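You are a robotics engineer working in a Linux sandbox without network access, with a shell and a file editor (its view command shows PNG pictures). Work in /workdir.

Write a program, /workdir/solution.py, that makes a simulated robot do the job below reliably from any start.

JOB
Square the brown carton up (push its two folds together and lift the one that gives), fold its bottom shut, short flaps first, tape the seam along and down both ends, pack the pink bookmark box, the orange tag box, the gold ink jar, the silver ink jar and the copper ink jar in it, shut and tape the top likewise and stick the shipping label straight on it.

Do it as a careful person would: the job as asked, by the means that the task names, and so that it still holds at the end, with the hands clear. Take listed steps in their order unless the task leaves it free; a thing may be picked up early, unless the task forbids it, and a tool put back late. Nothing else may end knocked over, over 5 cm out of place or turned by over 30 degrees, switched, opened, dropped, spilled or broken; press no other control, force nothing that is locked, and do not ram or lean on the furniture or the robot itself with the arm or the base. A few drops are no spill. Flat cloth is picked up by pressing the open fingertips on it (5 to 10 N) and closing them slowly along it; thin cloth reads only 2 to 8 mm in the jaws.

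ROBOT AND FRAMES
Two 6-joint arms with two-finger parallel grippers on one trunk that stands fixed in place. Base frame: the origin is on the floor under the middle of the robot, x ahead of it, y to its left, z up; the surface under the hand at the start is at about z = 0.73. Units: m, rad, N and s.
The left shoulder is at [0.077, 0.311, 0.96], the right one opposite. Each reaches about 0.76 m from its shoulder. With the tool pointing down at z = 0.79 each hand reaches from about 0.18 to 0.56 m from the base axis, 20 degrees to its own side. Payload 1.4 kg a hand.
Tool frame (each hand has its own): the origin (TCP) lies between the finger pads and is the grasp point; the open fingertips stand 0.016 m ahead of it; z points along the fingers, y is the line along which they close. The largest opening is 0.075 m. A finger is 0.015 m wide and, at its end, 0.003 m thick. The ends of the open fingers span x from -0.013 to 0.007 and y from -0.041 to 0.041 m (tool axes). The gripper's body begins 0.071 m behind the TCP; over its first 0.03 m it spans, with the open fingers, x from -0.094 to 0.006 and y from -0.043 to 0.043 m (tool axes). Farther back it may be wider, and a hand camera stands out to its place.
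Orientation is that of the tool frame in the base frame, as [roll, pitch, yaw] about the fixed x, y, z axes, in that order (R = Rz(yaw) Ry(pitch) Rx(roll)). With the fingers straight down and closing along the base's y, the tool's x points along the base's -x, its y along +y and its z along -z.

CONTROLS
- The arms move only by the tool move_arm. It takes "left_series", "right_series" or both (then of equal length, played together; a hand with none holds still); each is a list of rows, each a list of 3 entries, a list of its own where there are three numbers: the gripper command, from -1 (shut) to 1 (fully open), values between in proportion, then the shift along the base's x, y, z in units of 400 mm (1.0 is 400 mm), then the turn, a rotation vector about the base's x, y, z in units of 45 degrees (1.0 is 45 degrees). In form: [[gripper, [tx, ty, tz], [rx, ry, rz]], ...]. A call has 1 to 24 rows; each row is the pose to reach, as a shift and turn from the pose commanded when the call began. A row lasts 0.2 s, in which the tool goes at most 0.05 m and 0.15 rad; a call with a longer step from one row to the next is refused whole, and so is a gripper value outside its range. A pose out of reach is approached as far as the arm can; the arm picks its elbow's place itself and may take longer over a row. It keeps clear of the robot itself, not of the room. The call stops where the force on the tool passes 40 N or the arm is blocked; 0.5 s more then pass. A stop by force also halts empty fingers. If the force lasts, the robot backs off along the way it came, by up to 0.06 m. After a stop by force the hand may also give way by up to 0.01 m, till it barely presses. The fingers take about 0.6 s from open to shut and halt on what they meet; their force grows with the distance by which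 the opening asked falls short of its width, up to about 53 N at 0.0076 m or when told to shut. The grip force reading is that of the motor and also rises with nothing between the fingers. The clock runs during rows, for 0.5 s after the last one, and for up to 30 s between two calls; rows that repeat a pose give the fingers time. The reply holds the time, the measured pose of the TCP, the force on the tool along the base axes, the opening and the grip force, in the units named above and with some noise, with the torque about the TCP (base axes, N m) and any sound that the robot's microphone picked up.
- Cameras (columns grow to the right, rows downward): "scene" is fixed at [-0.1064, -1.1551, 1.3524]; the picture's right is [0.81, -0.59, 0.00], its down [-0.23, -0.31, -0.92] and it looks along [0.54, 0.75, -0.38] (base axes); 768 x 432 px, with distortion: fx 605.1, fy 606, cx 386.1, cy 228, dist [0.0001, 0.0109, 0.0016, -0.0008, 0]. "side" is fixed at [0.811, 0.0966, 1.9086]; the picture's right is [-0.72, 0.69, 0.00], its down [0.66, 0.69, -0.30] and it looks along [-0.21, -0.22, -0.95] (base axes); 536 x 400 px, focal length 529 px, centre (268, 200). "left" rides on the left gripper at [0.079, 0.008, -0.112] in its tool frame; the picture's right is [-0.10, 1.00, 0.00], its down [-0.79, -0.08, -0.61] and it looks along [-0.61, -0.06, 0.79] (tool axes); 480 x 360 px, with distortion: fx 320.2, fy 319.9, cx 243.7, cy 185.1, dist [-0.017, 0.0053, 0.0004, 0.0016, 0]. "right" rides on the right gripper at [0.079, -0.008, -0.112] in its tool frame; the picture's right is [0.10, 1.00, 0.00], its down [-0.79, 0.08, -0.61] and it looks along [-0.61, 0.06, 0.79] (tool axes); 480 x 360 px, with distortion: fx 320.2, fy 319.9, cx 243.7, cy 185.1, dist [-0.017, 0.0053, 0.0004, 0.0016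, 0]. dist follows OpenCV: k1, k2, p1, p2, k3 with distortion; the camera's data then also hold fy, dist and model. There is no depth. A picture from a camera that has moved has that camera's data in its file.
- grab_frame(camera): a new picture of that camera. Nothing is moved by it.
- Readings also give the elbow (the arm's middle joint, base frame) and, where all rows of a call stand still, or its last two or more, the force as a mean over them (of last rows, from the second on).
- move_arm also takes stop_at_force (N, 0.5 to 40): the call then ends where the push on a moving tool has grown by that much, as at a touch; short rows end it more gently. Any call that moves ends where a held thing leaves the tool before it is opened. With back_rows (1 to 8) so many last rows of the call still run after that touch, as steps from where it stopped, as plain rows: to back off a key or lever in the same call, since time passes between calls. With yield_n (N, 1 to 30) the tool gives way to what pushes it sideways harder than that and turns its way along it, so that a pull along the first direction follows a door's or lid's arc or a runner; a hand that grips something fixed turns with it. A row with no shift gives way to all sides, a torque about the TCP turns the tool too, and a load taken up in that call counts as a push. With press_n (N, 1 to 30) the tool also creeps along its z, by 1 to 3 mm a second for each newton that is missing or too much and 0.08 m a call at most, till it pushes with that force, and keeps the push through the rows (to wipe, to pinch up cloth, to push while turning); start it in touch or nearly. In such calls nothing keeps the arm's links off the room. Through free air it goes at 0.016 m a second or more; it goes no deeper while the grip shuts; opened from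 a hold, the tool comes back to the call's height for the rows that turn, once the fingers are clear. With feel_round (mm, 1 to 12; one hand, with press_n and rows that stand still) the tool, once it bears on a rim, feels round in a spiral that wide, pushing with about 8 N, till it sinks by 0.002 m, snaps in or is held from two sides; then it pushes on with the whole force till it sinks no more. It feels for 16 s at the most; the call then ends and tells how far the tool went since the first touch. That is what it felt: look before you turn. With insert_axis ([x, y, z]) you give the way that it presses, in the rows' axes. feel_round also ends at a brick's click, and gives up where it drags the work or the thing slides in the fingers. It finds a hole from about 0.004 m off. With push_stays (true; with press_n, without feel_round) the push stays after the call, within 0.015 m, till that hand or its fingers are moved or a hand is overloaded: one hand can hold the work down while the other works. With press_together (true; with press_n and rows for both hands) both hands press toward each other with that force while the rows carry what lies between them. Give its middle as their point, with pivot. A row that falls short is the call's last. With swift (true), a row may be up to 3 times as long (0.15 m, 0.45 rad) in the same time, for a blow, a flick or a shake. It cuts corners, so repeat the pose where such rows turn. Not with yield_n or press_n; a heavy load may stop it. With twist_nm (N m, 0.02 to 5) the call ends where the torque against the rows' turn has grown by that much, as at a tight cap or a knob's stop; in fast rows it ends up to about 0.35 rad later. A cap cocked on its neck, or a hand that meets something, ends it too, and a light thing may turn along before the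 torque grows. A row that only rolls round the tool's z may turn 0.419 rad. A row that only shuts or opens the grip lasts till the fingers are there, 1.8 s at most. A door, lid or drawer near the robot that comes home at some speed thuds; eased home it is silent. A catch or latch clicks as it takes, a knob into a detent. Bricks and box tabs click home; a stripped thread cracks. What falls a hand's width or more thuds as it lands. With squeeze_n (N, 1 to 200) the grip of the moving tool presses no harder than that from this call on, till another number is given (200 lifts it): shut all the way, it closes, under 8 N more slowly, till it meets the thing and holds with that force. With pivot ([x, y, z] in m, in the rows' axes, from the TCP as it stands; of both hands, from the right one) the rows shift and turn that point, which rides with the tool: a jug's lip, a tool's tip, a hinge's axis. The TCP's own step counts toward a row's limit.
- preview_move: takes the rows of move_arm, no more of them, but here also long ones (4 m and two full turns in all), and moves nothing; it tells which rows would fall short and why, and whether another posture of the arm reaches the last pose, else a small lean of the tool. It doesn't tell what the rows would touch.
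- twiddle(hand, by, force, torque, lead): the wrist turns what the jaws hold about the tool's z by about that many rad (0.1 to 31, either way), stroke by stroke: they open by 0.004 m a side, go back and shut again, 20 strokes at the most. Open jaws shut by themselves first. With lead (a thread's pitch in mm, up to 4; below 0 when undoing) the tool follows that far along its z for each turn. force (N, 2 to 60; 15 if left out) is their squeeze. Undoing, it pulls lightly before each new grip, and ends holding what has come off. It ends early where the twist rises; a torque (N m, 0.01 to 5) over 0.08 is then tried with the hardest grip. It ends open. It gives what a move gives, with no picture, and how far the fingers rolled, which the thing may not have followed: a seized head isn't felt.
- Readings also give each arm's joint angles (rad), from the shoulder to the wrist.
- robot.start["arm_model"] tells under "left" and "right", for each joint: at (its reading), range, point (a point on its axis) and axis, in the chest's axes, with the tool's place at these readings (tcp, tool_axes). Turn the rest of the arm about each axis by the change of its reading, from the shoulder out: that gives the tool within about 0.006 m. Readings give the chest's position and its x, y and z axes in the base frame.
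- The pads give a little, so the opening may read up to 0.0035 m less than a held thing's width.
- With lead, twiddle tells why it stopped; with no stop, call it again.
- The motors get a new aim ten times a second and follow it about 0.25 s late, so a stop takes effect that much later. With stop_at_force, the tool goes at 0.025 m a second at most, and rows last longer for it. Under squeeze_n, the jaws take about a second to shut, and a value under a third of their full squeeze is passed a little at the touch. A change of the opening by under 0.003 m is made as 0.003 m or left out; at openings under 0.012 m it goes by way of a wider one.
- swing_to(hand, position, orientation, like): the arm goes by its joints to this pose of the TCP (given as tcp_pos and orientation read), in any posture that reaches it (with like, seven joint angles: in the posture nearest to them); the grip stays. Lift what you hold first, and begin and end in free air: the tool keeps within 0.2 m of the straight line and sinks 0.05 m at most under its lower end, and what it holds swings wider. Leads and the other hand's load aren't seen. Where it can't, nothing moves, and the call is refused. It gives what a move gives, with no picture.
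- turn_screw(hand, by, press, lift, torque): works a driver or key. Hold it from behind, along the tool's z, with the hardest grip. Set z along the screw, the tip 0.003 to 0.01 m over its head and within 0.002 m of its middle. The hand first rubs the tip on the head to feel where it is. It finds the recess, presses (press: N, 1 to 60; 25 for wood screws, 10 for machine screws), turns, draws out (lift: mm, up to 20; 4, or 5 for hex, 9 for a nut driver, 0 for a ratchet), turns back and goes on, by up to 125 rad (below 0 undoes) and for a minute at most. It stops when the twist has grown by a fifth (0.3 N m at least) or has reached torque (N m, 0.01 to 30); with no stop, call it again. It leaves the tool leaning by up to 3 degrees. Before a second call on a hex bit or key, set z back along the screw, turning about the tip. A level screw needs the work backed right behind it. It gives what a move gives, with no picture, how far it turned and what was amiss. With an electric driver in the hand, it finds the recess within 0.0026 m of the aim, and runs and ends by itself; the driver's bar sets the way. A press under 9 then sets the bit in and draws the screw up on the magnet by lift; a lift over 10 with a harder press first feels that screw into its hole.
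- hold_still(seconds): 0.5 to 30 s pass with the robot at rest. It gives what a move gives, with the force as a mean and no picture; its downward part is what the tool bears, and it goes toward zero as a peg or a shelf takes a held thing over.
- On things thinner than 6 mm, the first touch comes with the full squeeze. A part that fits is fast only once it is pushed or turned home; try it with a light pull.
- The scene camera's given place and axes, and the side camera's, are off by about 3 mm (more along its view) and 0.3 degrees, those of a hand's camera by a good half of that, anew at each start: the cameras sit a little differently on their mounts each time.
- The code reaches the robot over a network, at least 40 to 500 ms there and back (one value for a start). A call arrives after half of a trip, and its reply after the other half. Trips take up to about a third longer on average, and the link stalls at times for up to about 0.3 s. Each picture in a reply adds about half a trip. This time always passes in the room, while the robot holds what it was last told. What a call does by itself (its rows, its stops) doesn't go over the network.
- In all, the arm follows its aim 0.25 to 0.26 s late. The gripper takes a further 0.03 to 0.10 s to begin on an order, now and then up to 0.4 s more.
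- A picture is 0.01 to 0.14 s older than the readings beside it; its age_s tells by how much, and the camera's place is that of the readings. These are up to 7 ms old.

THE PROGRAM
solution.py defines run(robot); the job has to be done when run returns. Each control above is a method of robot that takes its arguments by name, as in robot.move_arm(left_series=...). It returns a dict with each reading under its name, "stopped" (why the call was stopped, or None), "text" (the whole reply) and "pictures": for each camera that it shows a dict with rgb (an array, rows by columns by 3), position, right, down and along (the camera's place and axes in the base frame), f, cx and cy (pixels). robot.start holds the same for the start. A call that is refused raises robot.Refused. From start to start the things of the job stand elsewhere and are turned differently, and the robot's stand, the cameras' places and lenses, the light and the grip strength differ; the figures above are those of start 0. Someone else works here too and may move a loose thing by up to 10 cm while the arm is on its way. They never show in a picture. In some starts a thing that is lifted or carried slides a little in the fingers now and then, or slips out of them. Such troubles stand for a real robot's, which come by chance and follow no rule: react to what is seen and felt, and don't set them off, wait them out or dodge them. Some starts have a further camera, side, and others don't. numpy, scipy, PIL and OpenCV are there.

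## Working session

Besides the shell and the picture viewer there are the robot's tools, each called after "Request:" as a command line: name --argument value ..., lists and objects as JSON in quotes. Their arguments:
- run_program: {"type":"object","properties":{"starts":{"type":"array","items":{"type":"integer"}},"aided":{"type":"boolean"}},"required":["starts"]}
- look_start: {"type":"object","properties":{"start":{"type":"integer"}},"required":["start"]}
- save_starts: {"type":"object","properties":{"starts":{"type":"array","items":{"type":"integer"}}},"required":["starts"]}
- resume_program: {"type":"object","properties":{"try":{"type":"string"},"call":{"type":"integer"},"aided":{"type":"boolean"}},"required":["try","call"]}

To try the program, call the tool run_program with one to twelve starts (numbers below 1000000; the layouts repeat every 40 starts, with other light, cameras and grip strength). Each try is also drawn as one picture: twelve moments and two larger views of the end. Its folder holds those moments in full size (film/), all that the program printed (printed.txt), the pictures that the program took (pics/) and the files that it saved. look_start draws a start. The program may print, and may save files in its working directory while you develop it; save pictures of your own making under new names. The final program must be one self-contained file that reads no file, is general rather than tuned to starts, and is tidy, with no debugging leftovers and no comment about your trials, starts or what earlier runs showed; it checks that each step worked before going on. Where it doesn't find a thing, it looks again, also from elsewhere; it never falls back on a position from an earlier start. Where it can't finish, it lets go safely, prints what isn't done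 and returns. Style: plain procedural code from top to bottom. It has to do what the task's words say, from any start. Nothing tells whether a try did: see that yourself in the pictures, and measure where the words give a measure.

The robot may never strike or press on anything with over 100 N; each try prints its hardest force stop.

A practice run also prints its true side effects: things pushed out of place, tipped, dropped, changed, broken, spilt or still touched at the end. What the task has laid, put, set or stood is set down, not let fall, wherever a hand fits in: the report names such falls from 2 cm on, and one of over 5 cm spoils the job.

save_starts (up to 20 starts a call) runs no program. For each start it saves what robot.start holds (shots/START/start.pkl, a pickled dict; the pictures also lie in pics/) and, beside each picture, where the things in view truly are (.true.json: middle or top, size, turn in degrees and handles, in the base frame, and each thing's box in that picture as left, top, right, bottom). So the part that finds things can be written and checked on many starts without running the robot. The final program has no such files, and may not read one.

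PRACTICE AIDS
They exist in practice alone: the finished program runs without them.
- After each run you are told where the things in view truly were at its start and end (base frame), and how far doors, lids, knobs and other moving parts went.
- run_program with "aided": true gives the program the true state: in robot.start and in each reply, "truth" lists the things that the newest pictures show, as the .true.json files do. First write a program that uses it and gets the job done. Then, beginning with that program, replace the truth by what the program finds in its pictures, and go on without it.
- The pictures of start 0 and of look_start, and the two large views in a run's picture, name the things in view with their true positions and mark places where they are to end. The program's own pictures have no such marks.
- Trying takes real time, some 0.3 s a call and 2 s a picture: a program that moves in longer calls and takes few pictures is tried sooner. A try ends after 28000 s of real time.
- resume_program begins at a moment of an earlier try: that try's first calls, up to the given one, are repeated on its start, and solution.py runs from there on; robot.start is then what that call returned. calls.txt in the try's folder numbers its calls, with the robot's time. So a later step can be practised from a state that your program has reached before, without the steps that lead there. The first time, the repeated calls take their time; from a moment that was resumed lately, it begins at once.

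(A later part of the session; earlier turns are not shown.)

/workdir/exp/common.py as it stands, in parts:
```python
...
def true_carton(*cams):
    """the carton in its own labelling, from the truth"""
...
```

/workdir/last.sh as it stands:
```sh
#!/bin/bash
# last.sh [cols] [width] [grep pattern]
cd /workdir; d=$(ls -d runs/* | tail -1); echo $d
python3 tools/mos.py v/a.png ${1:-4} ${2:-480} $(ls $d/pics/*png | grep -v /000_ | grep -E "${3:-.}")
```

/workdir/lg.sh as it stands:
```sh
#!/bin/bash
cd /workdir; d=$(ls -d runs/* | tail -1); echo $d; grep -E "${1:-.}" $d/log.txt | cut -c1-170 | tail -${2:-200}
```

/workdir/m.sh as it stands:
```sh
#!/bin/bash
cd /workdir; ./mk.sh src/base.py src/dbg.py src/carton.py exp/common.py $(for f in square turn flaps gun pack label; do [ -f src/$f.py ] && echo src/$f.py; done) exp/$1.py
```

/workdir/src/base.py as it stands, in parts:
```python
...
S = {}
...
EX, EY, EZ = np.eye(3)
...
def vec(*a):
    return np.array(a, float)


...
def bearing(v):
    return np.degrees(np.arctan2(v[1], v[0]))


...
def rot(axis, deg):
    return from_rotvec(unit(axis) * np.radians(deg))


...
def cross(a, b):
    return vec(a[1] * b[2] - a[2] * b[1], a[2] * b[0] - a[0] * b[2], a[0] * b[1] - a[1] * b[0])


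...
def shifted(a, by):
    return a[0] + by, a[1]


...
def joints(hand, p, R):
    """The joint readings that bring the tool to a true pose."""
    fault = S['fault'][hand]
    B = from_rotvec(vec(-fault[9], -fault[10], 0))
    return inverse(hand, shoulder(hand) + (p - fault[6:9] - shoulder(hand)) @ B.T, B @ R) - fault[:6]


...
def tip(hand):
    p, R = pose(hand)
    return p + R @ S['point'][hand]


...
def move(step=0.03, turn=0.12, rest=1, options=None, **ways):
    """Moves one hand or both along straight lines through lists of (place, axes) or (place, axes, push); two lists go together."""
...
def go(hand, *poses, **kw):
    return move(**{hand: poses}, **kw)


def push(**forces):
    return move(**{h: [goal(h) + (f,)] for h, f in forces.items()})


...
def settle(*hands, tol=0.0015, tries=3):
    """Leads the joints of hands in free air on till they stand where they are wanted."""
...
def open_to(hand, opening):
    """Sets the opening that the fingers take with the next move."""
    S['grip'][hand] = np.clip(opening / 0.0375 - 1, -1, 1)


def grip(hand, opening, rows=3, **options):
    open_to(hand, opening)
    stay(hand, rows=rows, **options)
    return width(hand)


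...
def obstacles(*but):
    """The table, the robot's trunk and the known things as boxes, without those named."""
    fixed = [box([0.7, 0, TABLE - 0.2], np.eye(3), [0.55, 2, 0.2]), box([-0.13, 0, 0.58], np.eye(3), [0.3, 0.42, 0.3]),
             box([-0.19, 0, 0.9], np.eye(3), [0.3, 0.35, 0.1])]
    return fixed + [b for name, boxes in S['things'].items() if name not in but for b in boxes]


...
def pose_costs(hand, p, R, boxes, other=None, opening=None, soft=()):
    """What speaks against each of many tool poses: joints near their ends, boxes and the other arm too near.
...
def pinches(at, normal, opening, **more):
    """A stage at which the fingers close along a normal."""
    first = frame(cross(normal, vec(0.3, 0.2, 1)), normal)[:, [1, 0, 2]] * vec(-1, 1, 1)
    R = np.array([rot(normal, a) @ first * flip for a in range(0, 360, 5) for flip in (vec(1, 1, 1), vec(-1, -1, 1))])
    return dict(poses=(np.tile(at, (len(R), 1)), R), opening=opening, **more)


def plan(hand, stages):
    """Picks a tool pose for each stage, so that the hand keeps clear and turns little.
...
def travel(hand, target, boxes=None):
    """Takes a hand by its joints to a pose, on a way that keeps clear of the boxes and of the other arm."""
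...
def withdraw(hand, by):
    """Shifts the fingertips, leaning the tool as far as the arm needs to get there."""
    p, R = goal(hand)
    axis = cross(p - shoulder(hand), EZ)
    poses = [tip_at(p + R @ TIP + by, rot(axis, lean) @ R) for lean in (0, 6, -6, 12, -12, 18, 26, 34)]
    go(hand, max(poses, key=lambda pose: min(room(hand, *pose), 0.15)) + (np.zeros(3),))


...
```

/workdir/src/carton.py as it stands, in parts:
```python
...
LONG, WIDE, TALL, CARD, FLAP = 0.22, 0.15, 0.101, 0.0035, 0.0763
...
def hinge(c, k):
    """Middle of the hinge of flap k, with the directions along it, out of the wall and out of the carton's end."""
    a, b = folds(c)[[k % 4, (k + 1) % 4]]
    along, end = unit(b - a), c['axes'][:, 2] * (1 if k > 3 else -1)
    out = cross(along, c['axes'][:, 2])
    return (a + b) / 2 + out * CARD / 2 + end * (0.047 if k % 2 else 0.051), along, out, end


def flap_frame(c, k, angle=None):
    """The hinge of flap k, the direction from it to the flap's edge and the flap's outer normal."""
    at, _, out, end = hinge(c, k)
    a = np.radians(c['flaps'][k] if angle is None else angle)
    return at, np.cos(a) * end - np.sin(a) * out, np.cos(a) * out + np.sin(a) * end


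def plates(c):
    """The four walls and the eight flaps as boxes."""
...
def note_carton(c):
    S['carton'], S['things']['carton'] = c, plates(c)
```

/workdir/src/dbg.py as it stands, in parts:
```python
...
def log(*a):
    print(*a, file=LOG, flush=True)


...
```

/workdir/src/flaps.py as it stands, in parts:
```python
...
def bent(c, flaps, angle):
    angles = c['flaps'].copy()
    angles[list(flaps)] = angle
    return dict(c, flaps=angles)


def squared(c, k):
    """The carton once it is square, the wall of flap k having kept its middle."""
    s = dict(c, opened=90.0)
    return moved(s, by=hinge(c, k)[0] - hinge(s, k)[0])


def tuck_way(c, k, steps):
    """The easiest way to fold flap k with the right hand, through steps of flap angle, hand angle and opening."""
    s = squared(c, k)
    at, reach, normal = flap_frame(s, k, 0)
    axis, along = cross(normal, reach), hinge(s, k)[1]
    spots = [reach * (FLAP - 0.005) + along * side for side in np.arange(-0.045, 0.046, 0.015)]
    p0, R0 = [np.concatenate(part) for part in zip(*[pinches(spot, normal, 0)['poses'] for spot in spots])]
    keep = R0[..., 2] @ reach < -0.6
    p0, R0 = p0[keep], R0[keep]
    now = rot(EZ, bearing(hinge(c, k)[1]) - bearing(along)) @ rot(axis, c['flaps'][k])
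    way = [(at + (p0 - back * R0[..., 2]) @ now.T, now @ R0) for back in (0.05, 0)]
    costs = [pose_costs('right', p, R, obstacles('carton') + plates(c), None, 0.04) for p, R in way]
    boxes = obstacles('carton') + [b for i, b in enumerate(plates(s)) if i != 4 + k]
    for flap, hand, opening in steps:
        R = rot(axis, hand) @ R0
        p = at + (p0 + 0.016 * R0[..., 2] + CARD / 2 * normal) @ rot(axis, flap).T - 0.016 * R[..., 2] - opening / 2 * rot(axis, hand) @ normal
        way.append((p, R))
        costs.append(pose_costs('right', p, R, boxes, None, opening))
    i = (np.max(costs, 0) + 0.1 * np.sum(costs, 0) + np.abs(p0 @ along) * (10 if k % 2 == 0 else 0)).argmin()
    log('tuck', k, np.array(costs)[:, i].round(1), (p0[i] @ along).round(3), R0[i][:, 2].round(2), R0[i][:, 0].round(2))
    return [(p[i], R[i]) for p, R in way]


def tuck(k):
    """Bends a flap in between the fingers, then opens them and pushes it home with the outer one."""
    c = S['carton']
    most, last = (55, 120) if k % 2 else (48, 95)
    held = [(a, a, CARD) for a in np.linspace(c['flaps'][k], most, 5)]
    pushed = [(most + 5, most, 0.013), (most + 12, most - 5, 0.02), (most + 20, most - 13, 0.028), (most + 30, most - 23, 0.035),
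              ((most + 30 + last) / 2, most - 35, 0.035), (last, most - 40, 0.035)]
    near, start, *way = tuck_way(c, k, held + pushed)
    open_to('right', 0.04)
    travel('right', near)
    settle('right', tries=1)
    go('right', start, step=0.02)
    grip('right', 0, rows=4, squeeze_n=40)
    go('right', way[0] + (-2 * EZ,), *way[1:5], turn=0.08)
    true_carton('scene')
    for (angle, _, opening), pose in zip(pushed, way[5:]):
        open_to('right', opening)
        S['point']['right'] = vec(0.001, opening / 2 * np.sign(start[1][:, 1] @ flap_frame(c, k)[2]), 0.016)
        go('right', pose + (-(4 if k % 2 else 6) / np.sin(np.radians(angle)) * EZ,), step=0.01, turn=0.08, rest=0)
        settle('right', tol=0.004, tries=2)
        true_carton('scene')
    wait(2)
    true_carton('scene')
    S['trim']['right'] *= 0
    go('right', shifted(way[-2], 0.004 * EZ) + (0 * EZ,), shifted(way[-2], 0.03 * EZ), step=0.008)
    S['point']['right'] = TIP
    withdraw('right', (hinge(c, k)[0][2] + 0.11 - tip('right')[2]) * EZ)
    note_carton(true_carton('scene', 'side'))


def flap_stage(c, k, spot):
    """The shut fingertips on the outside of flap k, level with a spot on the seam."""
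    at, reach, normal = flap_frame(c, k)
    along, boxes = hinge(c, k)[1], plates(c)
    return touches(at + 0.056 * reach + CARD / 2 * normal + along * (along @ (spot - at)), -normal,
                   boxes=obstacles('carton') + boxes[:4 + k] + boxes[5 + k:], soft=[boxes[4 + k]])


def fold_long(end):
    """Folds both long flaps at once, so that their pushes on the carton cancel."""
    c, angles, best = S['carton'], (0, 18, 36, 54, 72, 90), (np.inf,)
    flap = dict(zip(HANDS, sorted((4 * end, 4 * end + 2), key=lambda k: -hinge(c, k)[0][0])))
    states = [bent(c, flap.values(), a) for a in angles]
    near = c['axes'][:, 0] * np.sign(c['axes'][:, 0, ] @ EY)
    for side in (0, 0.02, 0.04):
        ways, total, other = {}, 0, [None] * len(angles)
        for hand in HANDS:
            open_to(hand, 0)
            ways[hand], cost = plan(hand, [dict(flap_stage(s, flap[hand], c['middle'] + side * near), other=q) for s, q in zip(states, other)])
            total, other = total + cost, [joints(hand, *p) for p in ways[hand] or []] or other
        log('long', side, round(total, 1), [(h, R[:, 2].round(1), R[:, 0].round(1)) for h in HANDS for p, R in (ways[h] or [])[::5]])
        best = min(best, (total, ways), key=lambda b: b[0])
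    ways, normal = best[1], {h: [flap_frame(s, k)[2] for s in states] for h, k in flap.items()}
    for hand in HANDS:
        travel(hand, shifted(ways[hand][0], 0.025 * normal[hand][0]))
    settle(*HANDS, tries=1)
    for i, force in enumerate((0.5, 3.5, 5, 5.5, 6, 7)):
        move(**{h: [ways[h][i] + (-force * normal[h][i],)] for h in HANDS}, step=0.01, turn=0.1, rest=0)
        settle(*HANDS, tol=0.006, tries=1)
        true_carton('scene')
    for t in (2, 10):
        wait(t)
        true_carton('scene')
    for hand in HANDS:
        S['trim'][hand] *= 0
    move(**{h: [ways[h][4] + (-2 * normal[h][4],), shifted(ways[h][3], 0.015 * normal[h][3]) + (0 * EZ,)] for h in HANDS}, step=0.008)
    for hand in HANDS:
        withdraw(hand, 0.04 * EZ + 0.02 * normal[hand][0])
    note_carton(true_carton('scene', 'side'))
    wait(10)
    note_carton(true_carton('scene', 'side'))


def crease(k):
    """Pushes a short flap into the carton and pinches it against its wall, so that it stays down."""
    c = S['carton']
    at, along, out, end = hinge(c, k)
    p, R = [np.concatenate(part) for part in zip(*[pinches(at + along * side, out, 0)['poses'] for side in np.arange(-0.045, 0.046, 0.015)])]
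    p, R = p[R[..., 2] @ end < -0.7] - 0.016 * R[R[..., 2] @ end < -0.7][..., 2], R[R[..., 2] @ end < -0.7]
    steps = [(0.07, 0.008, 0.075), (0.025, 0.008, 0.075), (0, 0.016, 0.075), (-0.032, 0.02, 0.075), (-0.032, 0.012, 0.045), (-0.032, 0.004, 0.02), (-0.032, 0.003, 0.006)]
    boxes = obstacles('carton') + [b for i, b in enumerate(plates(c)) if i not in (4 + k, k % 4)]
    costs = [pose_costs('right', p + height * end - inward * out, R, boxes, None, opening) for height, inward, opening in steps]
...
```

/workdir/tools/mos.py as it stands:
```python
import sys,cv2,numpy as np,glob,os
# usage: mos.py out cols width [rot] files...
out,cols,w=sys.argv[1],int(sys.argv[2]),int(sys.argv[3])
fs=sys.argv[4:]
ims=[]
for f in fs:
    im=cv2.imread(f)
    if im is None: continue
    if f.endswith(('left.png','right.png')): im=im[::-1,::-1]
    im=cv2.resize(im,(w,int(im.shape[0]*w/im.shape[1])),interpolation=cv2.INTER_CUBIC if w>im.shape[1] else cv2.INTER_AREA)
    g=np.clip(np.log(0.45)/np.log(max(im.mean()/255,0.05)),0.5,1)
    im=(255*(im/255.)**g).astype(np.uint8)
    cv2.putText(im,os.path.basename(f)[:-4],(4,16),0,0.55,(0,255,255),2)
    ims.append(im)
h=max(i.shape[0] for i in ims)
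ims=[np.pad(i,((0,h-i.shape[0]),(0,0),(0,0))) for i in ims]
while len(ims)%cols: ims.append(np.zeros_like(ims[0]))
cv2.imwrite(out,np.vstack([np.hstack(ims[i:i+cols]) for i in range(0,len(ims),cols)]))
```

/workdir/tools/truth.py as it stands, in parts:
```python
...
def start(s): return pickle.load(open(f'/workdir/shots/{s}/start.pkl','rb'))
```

```bash
cd /workdir && cp src/flaps.py old/flaps_v4.py && python3 - <<'EOF'
s=open('src/flaps.py').read()
a=s.index('def tuck_way'); b=s.index('def tuck(')
s=s[:a]+'''def tuck_way(hand, c, k, steps, sides):
    """The easiest way to take flap k between the fingers and fold it through steps of flap angle, hand angle and opening.
    Gives the poses, the first two of which lead to the flap, and the point of the outer finger that bears on it."""
    s = squared(c, k)
    at, reach, normal = flap_frame(s, k, 0)
    axis, along = cross(normal, reach), hinge(s, k)[1]
    spots = [0.054 * reach + along * side for side in sides]
    p0, R0 = [np.concatenate(part) for part in zip(*[pinches(spot, normal, 0)['poses'] for spot in spots])]
    keep = R0[..., 2] @ reach < -0.35
    p0, R0 = p0[keep], R0[keep]
    corner = np.where(R0[..., 0] @ reach < 0, 0.007, -0.004)[:, None] * EX + 0.016 * EZ
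    lead = (R0 @ corner[..., None])[..., 0]
    now = rot(EZ, bearing(hinge(c, k)[1]) - bearing(along)) @ rot(axis, c['flaps'][k])
    way = [(at + (p0 - lead - back * R0[..., 2]) @ now.T, now @ R0) for back in (0.05, 0)]
    costs = [pose_costs(hand, p, R, obstacles('carton') + plates(c), None, 0.04) for p, R in way]
    for flap, angle, opening in steps:
        p = at + (p0 + CARD / 2 * normal) @ rot(axis, flap).T - (lead + opening / 2 * normal) @ rot(axis, angle).T
        way.append((p, rot(axis, angle) @ R0))
        state = s if k % 2 else bent(s, [k ^ 2], 90)
        rest = [b for i, b in enumerate(plates(state)) if i != 4 + k]
        costs.append(pose_costs(hand, *way[-1], obstacles('carton'), None, opening, soft=rest))
    i = (np.max(costs, 0) + 0.1 * np.sum(costs, 0)).argmin()
    log('tuck', k, np.array(costs)[:, i].round(1), (p0[i] @ along).round(3), R0[i][:, 2].round(2), R0[i][:, 0].round(2))
    return [(p[i], R[i]) for p, R in way], corner[i], np.sign(R0[i][:, 1] @ normal) * EY


'''+s[b:]
s=s.replace("near, start, *way = tuck_way(c, k, held + pushed)","(near, start, *way), corner, outer = tuck_way('right', c, k, held + pushed, np.arange(-0.045, 0.046, 0.015))")
s=s.replace("vec(0.001, opening / 2 * np.sign(start[1][:, 1] @ flap_frame(c, k)[2]), 0.016)","corner + opening / 2 * outer")
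a=s.index('def fold_long'); b=s.index('def crease')
s=s[:a]+'''def fold_long(end):
    """The left hand bends the far long flap, the right one folds the near one, and the left one ends holding both down."""
    c = S['carton']
    far, near = sorted((4 * end, 4 * end + 2), key=lambda k: -hinge(c, k)[0][0])
    along = hinge(c, far)[1]
    held = [(a, a, CARD) for a in np.linspace(c['flaps'][far], 45, 4)]
    pushed = [(50, 45, 0.013), (56, 36, 0.022), (63, 24, 0.032), (72, 10, 0.04), (81, 0, 0.042), (90, 0, 0.042)]
    (before, start, *way), corner, outer = tuck_way('left', c, far, held + pushed, np.sign(along[1]) * np.arange(0.01, 0.07, 0.01))
    open_to('left', 0.04)
    travel('left', before)
    settle('left', tries=1)
    go('left', start, step=0.02)
    grip('left', 0, rows=4)
    go('left', way[0] + (-3 * EZ,), *way[1:4], turn=0.08)
    note_carton(true_carton('scene'))
    c, angles = S['carton'], (0, 18, 36, 54, 72, 90)
    states = [bent(c, [near], a) for a in angles]
    open_to('right', 0)
    options = [plan('right', [dict(flap_stage(s, near, tip('left') - beyond * np.sign(along[1]) * along), other=joints('left', *way[3 if i < 5 else -1])) for i, s in enumerate(states)])
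               for beyond in (0.03, 0.045, 0.06)]
    press, cost = min(options, key=lambda o: o[1])
    log('long', [round(float(o[1]), 1) for o in options], [(R[:, 2].round(1), R[:, 0].round(1)) for p, R in press[::5]])
    normal = [flap_frame(s, near)[2] for s in states]
    travel('right', shifted(press[0], 0.025 * normal[0]))
    settle('right', tries=1)
    for i, force in enumerate((0.5, 5, 6, 6, 6, 8)):
        move(right=[press[i] + (-force * normal[i] - EZ,)], left=[way[3] + (force * normal[i] * vec(1, 1, 0) - 3 * EZ,)], step=0.01, turn=0.1, rest=0)
        settle('right', tol=0.006, tries=1)
        true_carton('scene')
    for (angle, _, opening), pose in zip(pushed, way[4:]):
        open_to('left', opening)
        S['point']['left'] = corner + opening / 2 * outer
        go('left', pose + (-6.5 / np.sin(np.radians(angle)) * EZ,), step=0.01, turn=0.08, rest=0)
        settle('left', tol=0.005, tries=1)
        true_carton('scene')
    S['point']['left'] = corner
    S['trim']['right'] *= 0
    push(left=-14 * EZ, right=0 * EZ)
    withdraw('right', 0.04 * EZ + 0.02 * normal[0])
    note_carton(true_carton('scene', 'side'))


'''+s[b:]
open('src/flaps.py','w').write(s)
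EOF
./m.sh a2 && python3 tools/dry.py 045_start37 167; grep -E "tuck|long|travel|Trouble" /tmp/dry/log.txt | cut -c1-200
```

```text
dry ok 50 calls 242 s
tuck 0 [0. 0. 0. 0. 0. 0. 0. 0. 0. 0. 0. 0.] -0.01 [ 0.64 -0.65 -0.4 ] [-0.28  0.29 -0.91]
travel left 0.003 [ 0.014 -0.005]
long [0.0, 0.0, 0.0] [(array([ 0.6,  0.5, -0.6]), array([-0.8,  0.5, -0.4])), (array([ 0.6,  0.5, -0.6]), array([-0.8,  0.5, -0.4]))]
travel right 0.001 [0.03 0.02]
MARK long 217
```

```bash
cd /workdir && python3 - <<'EOF'
s=open('src/flaps.py').read()
s=s.replace("way = [(at + (p0 - lead - back * R0[..., 2]) @ now.T, now @ R0) for back in (0.05, 0)]","way = [(at + (p0 - lead + back * (0.04 * reach - 0.015 * R0[..., 2])) @ now.T, now @ R0) for back in (1, 0)]")
open('src/flaps.py','w').write(s)
EOF
./m.sh a2 && python3 tools/dry.py 045_start37 167; grep -E "tuck|long|travel|Trouble" /tmp/dry/log.txt | cut -c1-200
```

```text
dry ok 50 calls 243 s
tuck 0 [0. 0. 0. 0. 0. 0. 0. 0. 0. 0. 0. 0.] -0.01 [ 0.64 -0.65 -0.4 ] [-0.28  0.29 -0.91]
travel left 0.001 [0.014 0.021]
long [0.0, 0.0, 0.0] [(array([ 0.6,  0.5, -0.6]), array([-0.8,  0.5, -0.4])), (array([ 0.6,  0.5, -0.6]), array([-0.8,  0.5, -0.4]))]
travel right 0.001 [0.03 0.02]
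MARK long 217
```

Request:
resume_program --try "045_start37" --call 167 --aided true

```text
start 37: the program ran to its end; ended at 256 s after 51 calls; force stops 0; side effects: carton back bottom is still touched; carton right bottom is still touched; carton front bottom is still touched; picture: runs/047_start37/film.png
truly, at the start (base frame, m): brown carton middle [0.46, -0.155, 0.732], turned -90.0 degrees; pink bookmark box middle [0.385, 0.105, 0.746], turned -90.0 degrees; brown carton inside top [0.415, -0.155, 0.808], turned -90.0 degrees; orange tag box middle [0.47, 0.105, 0.75], turned -90.0 degrees; gold ink jar middle [0.548, 0.169, 0.754], turned -90.0 degrees; silver ink jar middle [0.548, 0.105, 0.754], turned -90.0 degrees; copper ink jar middle [0.548, 0.041, 0.754], turned -90.0 degrees; shipping label middle [0.677, 0.04, 0.805], turned -90.0 degrees; brown carton left bottom flap middle [0.375, -0.12, 0.738], turned to 0.0 degrees (shut 90.0, open 0.0); brown carton front bottom flap middle [0.371, -0.155, 0.732], turned to 0.0 degrees (shut 90.0, open 0.0); brown carton left wall middle [0.46, -0.12, 0.738], turned to 2.0 degrees (shut 90.0, open 0.0); brown carton back bottom flap middle [0.371, -0.305, 0.741], turned to 0.0 degrees (shut 90.0, open 0.0); brown carton right bottom flap middle [0.375, -0.34, 0.734], turned to -0.0 degrees (shut 90.0, open 0.0); brown carton back wall middle [0.46, -0.305, 0.741], turned to 178.0 degrees (shut 90.0, open 0.0); brown carton left top flap middle [0.545, -0.12, 0.738], turned to 0.0 degrees (shut 90.0, open 0.0); brown carton right wall middle [0.46, -0.34, 0.734], turned to 2.0 degrees (shut 90.0, open 0.0)
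truly, at the end (base frame, m): brown carton middle [0.536, -0.109, 0.856], turned 148.0 degrees; pink bookmark box middle [0.385, 0.105, 0.746], turned -90.0 degrees; brown carton inside top [0.495, -0.174, 0.901], turned 148.0 degrees; orange tag box middle [0.47, 0.105, 0.75], turned -90.0 degrees; gold ink jar middle [0.548, 0.169, 0.754], turned -90.0 degrees; silver ink jar middle [0.548, 0.105, 0.754], turned -90.0 degrees; copper ink jar middle [0.548, 0.041, 0.754], turned -90.0 degrees; shipping label middle [0.677, 0.04, 0.805], turned -90.0 degrees; brown carton back bottom flap middle [0.448, -0.239, 0.945], turned to -5.7 degrees (shut 90.0, open 0.0); brown carton back wall middle [0.45, -0.236, 0.856], turned to 92.3 degrees (shut 90.0, open 0.0); brown carton right bottom flap middle [0.429, -0.135, 0.898], turned to 98.0 degrees (shut 90.0, open 0.0); brown carton front bottom flap middle [0.516, -0.141, 0.907], turned to 90.4 degrees (shut 90.0, open 0.0); brown carton right wall middle [0.398, -0.113, 0.856], turned to 87.7 degrees (shut 90.0, open 0.0); brown carton left bottom flap middle [0.556, -0.211, 0.901], turned to 93.8 degrees (shut 90.0, open 0.0); brown carton back top flap middle [0.449, -0.237, 0.768], turned to -1.1 degrees (shut 90.0, open 0.0); brown carton left wall middle [0.588, -0.232, 0.856], turned to 87.7 degrees (shut 90.0, open 0.0)
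truly, parts that move: brown carton left bottom flap turns from 90 (shut) to 0 (open) degrees: 0 at the start, 0 to 94.2 on the way, 93.8 at the end; brown carton front bottom flap turns from 90 (shut) to 0 (open) degrees: 0 at the start, -1.4 to 90.4 on the way, 90.4 at the end; brown carton left wall turns from 90 (shut) to 0 (open) degrees: 2 at the start, 2 to 89.1 on the way, 87.7 at the end; brown carton back bottom flap turns from 90 (shut) to 0 (open) degrees: 0 at the start, -5.7 to 13.5 on the way, -5.7 at the end; brown carton right bottom flap turns from 90 (shut) to 0 (open) degrees: -0 at the start, -0 to 98 on the way, 98 at the end; brown carton back wall turns from 90 (shut) to 0 (open) degrees: 178 at the start, 90.9 to 178 on the way, 92.3 at the end; brown carton left top flap turns from 90 (shut) to 0 (open) degrees: 0 at the start, 0 to 0 on the way, -0 at the end; brown carton right wall turns from 90 (shut) to 0 (open) degrees: 2 at the start, 2 to 89.1 on the way, 87.7 at the end
```

```bash
cd /workdir && ./lg.sh . 120 | cut -c1-150;  ./last.sh 4 480 scene
```

```text
runs/047_start37
resumed 045_start37 167 196.7
tuck 0 [0. 0. 0. 0. 0. 0. 0. 0. 0. 0. 0. 0.] -0.01 [ 0.64 -0.65 -0.4 ] [-0.28  0.29 -0.91]
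travel left 0.001 [0.014 0.021]
  #168 l [ 623.  190. 1257.] e [110. 336. 245.] F [-1.  0. -1.] w39.9/0 
  #169 l [ 507. -144. 1003.] e [-6.  2. -9.] F [0. 0. 1.] w39.9/0 
  #170 l [ 514. -144. 1015.] e [1. 1. 3.] F [-5.  4. -2.] w39.9/0 
  #171 l [ 521. -155.  966.] e [-1.  1. -1.] F [1. 0. 1.] w39.9/0 
  #172 l [ 522. -156.  967.] e [-0.  0.  1.] F [-0.  2.  4.] w2.5/59 
  #173 l [ 488. -186.  949.] e [-3.  0. -1.] F [-0.  1.  5.] w2.5/59 
   > #174 carton [ 468. -214.  857.] u [ 0.7  -0.72  0.  ] w [ 0. -0. -1.] open 88 [45. 94.  1. 92.  1.  0.  1. -0.] fit 0.7 n14
long [0.0, 0.0, 0.0] [(array([ 0.8,  0.5, -0.3]), array([-0.6,  0.6, -0.6])), (array([ 0.8,  0.5, -0.3]), array([-0.6,  0.6, -0.6]))]
travel right 0.003 [0.032 0.019]
  #175 r [ 410. -311.  981.] e [-0. -8. 17.] F [-0. -1.  3.] w0.0/45 
  #176 r [ 408. -305.  962.] e [-1. -1. -2.] F [ 0. -1.  1.] w0.0/45 
  #177 r [ 408. -302.  962.] e [-1.  2. -2.] F [-3.  1. -1.] w0.0/45 
  #178 r [ 426. -284.  957.] e [-2.  2. -6.] F [-2.  1. -1.] w0.0/45 
  #178 l [ 488. -187.  948.] e [-3. -1. -1.] F [-1.  0.  6.] w2.5/59 
  #179 r [ 427. -286.  963.] e [-0. -0. -0.] F [ 0.  1. -2.] w0.0/46 
   > #180 carton [ 468. -214.  856.] u [ 0.69 -0.72  0.  ] w [ 0. -0. -1.] open 88 [45. 94.  1. 92.  1.  0.  1. -0.] fit 0.7 n14
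  #181 r [ 434. -275.  953.] e [-6. -1. -9.] F [-6. -4. -1.] w0.0/45 
  #181 l [ 487. -189.  949.] e [-4. -2. -1.] F [5. 3. 5.] w2.5/59 
  #182 r [ 442. -276.  961.] e [ 2. -2. -1.] F [-7. -3.  1.] w0.0/45 
   > #183 carton [ 469. -212.  857.] u [ 0.71 -0.71  0.  ] w [ 0. -0. -1.] open 87 [46. 94. 12. 92.  1.  0.  1. -0.] fit 0.7 n14
  #184 r [ 448. -270.  944.] e [ -3.  -6. -11.] F [-8. -6.  2.] w0.0/45 
  #184 l [ 492. -180.  949.] e [ 2.  6. -1.] F [5. 4. 6.] w2.5/59 
  #185 r [ 451. -268.  950.] e [ 0. -4. -5.] F [-6. -7.  0.] w0.0/45 
   > #186 carton [ 478. -202.  857.] u [ 0.74 -0.68  0.  ] w [ 0. -0. -1.] open 87 [46. 94. 13. 92.  3.  0.  1. -0.] fit 0.6 n14
  #187 r [ 456. -263.  931.] e [ -4.  -8. -14.] F [-6. -8.  3.] w0.0/45 
  #187 l [ 500. -170.  948.] e [ 9. 16. -1.] F [4. 5. 7.] w2.5/59 
  #188 r [ 461. -262.  942.] e [ 1. -7. -3.] F [-4. -9.  2.] w0.0/45 
   > #189 carton [ 486. -193.  856.] u [ 0.76 -0.65  0.  ] w [-0. -0. -1.] open 87 [46. 94. 14. 92.  3.  0. -6. -0.] fit 0.8 n14
  #190 r [ 453. -252.  908.] e [-13.  -3. -23.] F [-4. -7.  4.] w0.0/45 
  #190 l [ 507. -161.  947.] e [16. 25. -2.] F [3. 5. 5.] w2.5/60 
  #191 r [ 460. -251.  917.] e [ -6.  -2. -14.] F [-5. -6. -3.] w0.0/45 
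   > #192 carton [ 496. -181.  856.] u [ 0.79 -0.62 -0.  ] w [-0. -0. -1.] open 87 [49. 94.  2. 92.  3.  0. -1. -0.] fit 0.9 n14
  #193 r [ 455. -245.  883.] e [-15.   0. -32.] F [-3. -5.  1.] w0.0/45 
  #193 l [ 510. -155.  946.] e [19. 31. -3.] F [1. 6. 4.] w2.5/59 
  #194 r [ 460. -247.  893.] e [-10.  -2. -21.] F [-4. -4. -2.] w0.0/46 
   > #195 carton [ 498. -179.  856.] u [ 0.79 -0.61 -0.  ] w [-0. -0. -1.] open 87 [49. 94.  2. 92.  3.  0. -1. -0.] fit 0.9 n14
  #196 l [ 510. -151.  939.] e [20. 32. -5.] F [ 0.  7. 10.] w13.0/2 
  #197 l [ 513. -147.  945.] e [23. 36.  2.] F [0. 4. 2.] w12.8/2 stopped in row 2 (left hand): the arm was blocked (hand on something o
   > #198 carton [ 498. -178.  856.] u [ 0.79 -0.61 -0.  ] w [-0. -0. -1.] open 87 [49. 94. -1. 92.  3.  0. -1. -0.] fit 0.8 n14
  #199 l [ 503. -160.  928.] e [ 15.  25. -11.] F [4. 4. 6.] w22.3/2 
  #200 l [ 505. -161.  932.] e [17. 25. -6.] F [-1.  3.  2.] w22.1/1 stopped in row 2 (left hand): the arm was blocked (hand on something o
   > #201 carton [ 496. -182.  856.] u [ 0.8 -0.6  0. ] w [-0. -0. -1.] open 87 [67. 94. -2. 92.  3.  0.  2. -0.] fit 0.8 n14
  #202 l [ 497. -165.  913.] e [ 12.  23. -20.] F [4. 1. 4.] w32.3/2 
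  #203 l [ 489. -175.  911.] e [  4.  13. -23.] F [ 5. -1.  5.] w32.1/0 
   > #204 carton [ 494. -182.  856.] u [ 0.8 -0.6  0. ] w [-0. -0. -1.] open 89 [90. 94. -5. 92.  3.  0.  3. -0.] fit 0.8 n14
  #205 l [ 472. -190.  899.] e [-11.   1. -26.] F [ 4. -4.  4.] w39.9/0 
  #206 l [ 473. -188.  900.] e [-10.   2. -25.] F [-1.  0.  1.] w39.9/0 
   > #207 carton [ 489. -180.  856.] u [ 0.84 -0.54  0.  ] w [-0. -0. -1.] open 87 [86. 94. -6. 94.  3.  0.  2. -0.] fit 0.8 n14
  #208 l [ 468. -192.  892.] e [-13.  -0. -26.] F [ 3. -4.  3.] w39.7/0 
  #209 l [ 470. -191.  893.] e [-11.   1. -24.] F [-1. -1.  0.] w42.0/0 
   > #210 carton [ 490. -178.  856.] u [ 0.84 -0.54  0.  ] w [-0. -0. -1.] open 87 [89. 94. -4. 95.  3.  0.  1. -0.] fit 0.8 n14
  #211 l [ 470. -191.  891.] e [-11.   1. -18.] F [ 0. -1.  4.] w42.2/0 
  #212 l [ 475. -190.  897.] e [ -6.   2. -12.] F [-2. -1.  0.] w42.0/0 
   > #213 carton [ 493. -178.  856.] u [ 0.84 -0.54  0.  ] w [-0. -0. -1.] open 87 [87. 94. -4. 95.  3.  0.  1. -0.] fit 0.8 n14
  #214 l [ 457. -200.  886.] e [ -9.   8. -23.] F [ 0. -3.  6.] w42.0/0 
  #214 r [ 461. -265.  879.] e [ -8. -20. -35.] F [ 1.  0. -2.] w0.0/45 
  #215 r [ 441. -275.  917.] e [-14. -16. -37.] F [-1.  2. -2.] w0.0/45 
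   > #217 carton [ 493. -173.  856.] u [ 0.85 -0.53  0.  ] w [-0. -0. -1.] open 88 [90. 94. -6. 98.  3.  0. -1. -0.] fit 0.8 n14
MARK long 218
runs/047_start37
```

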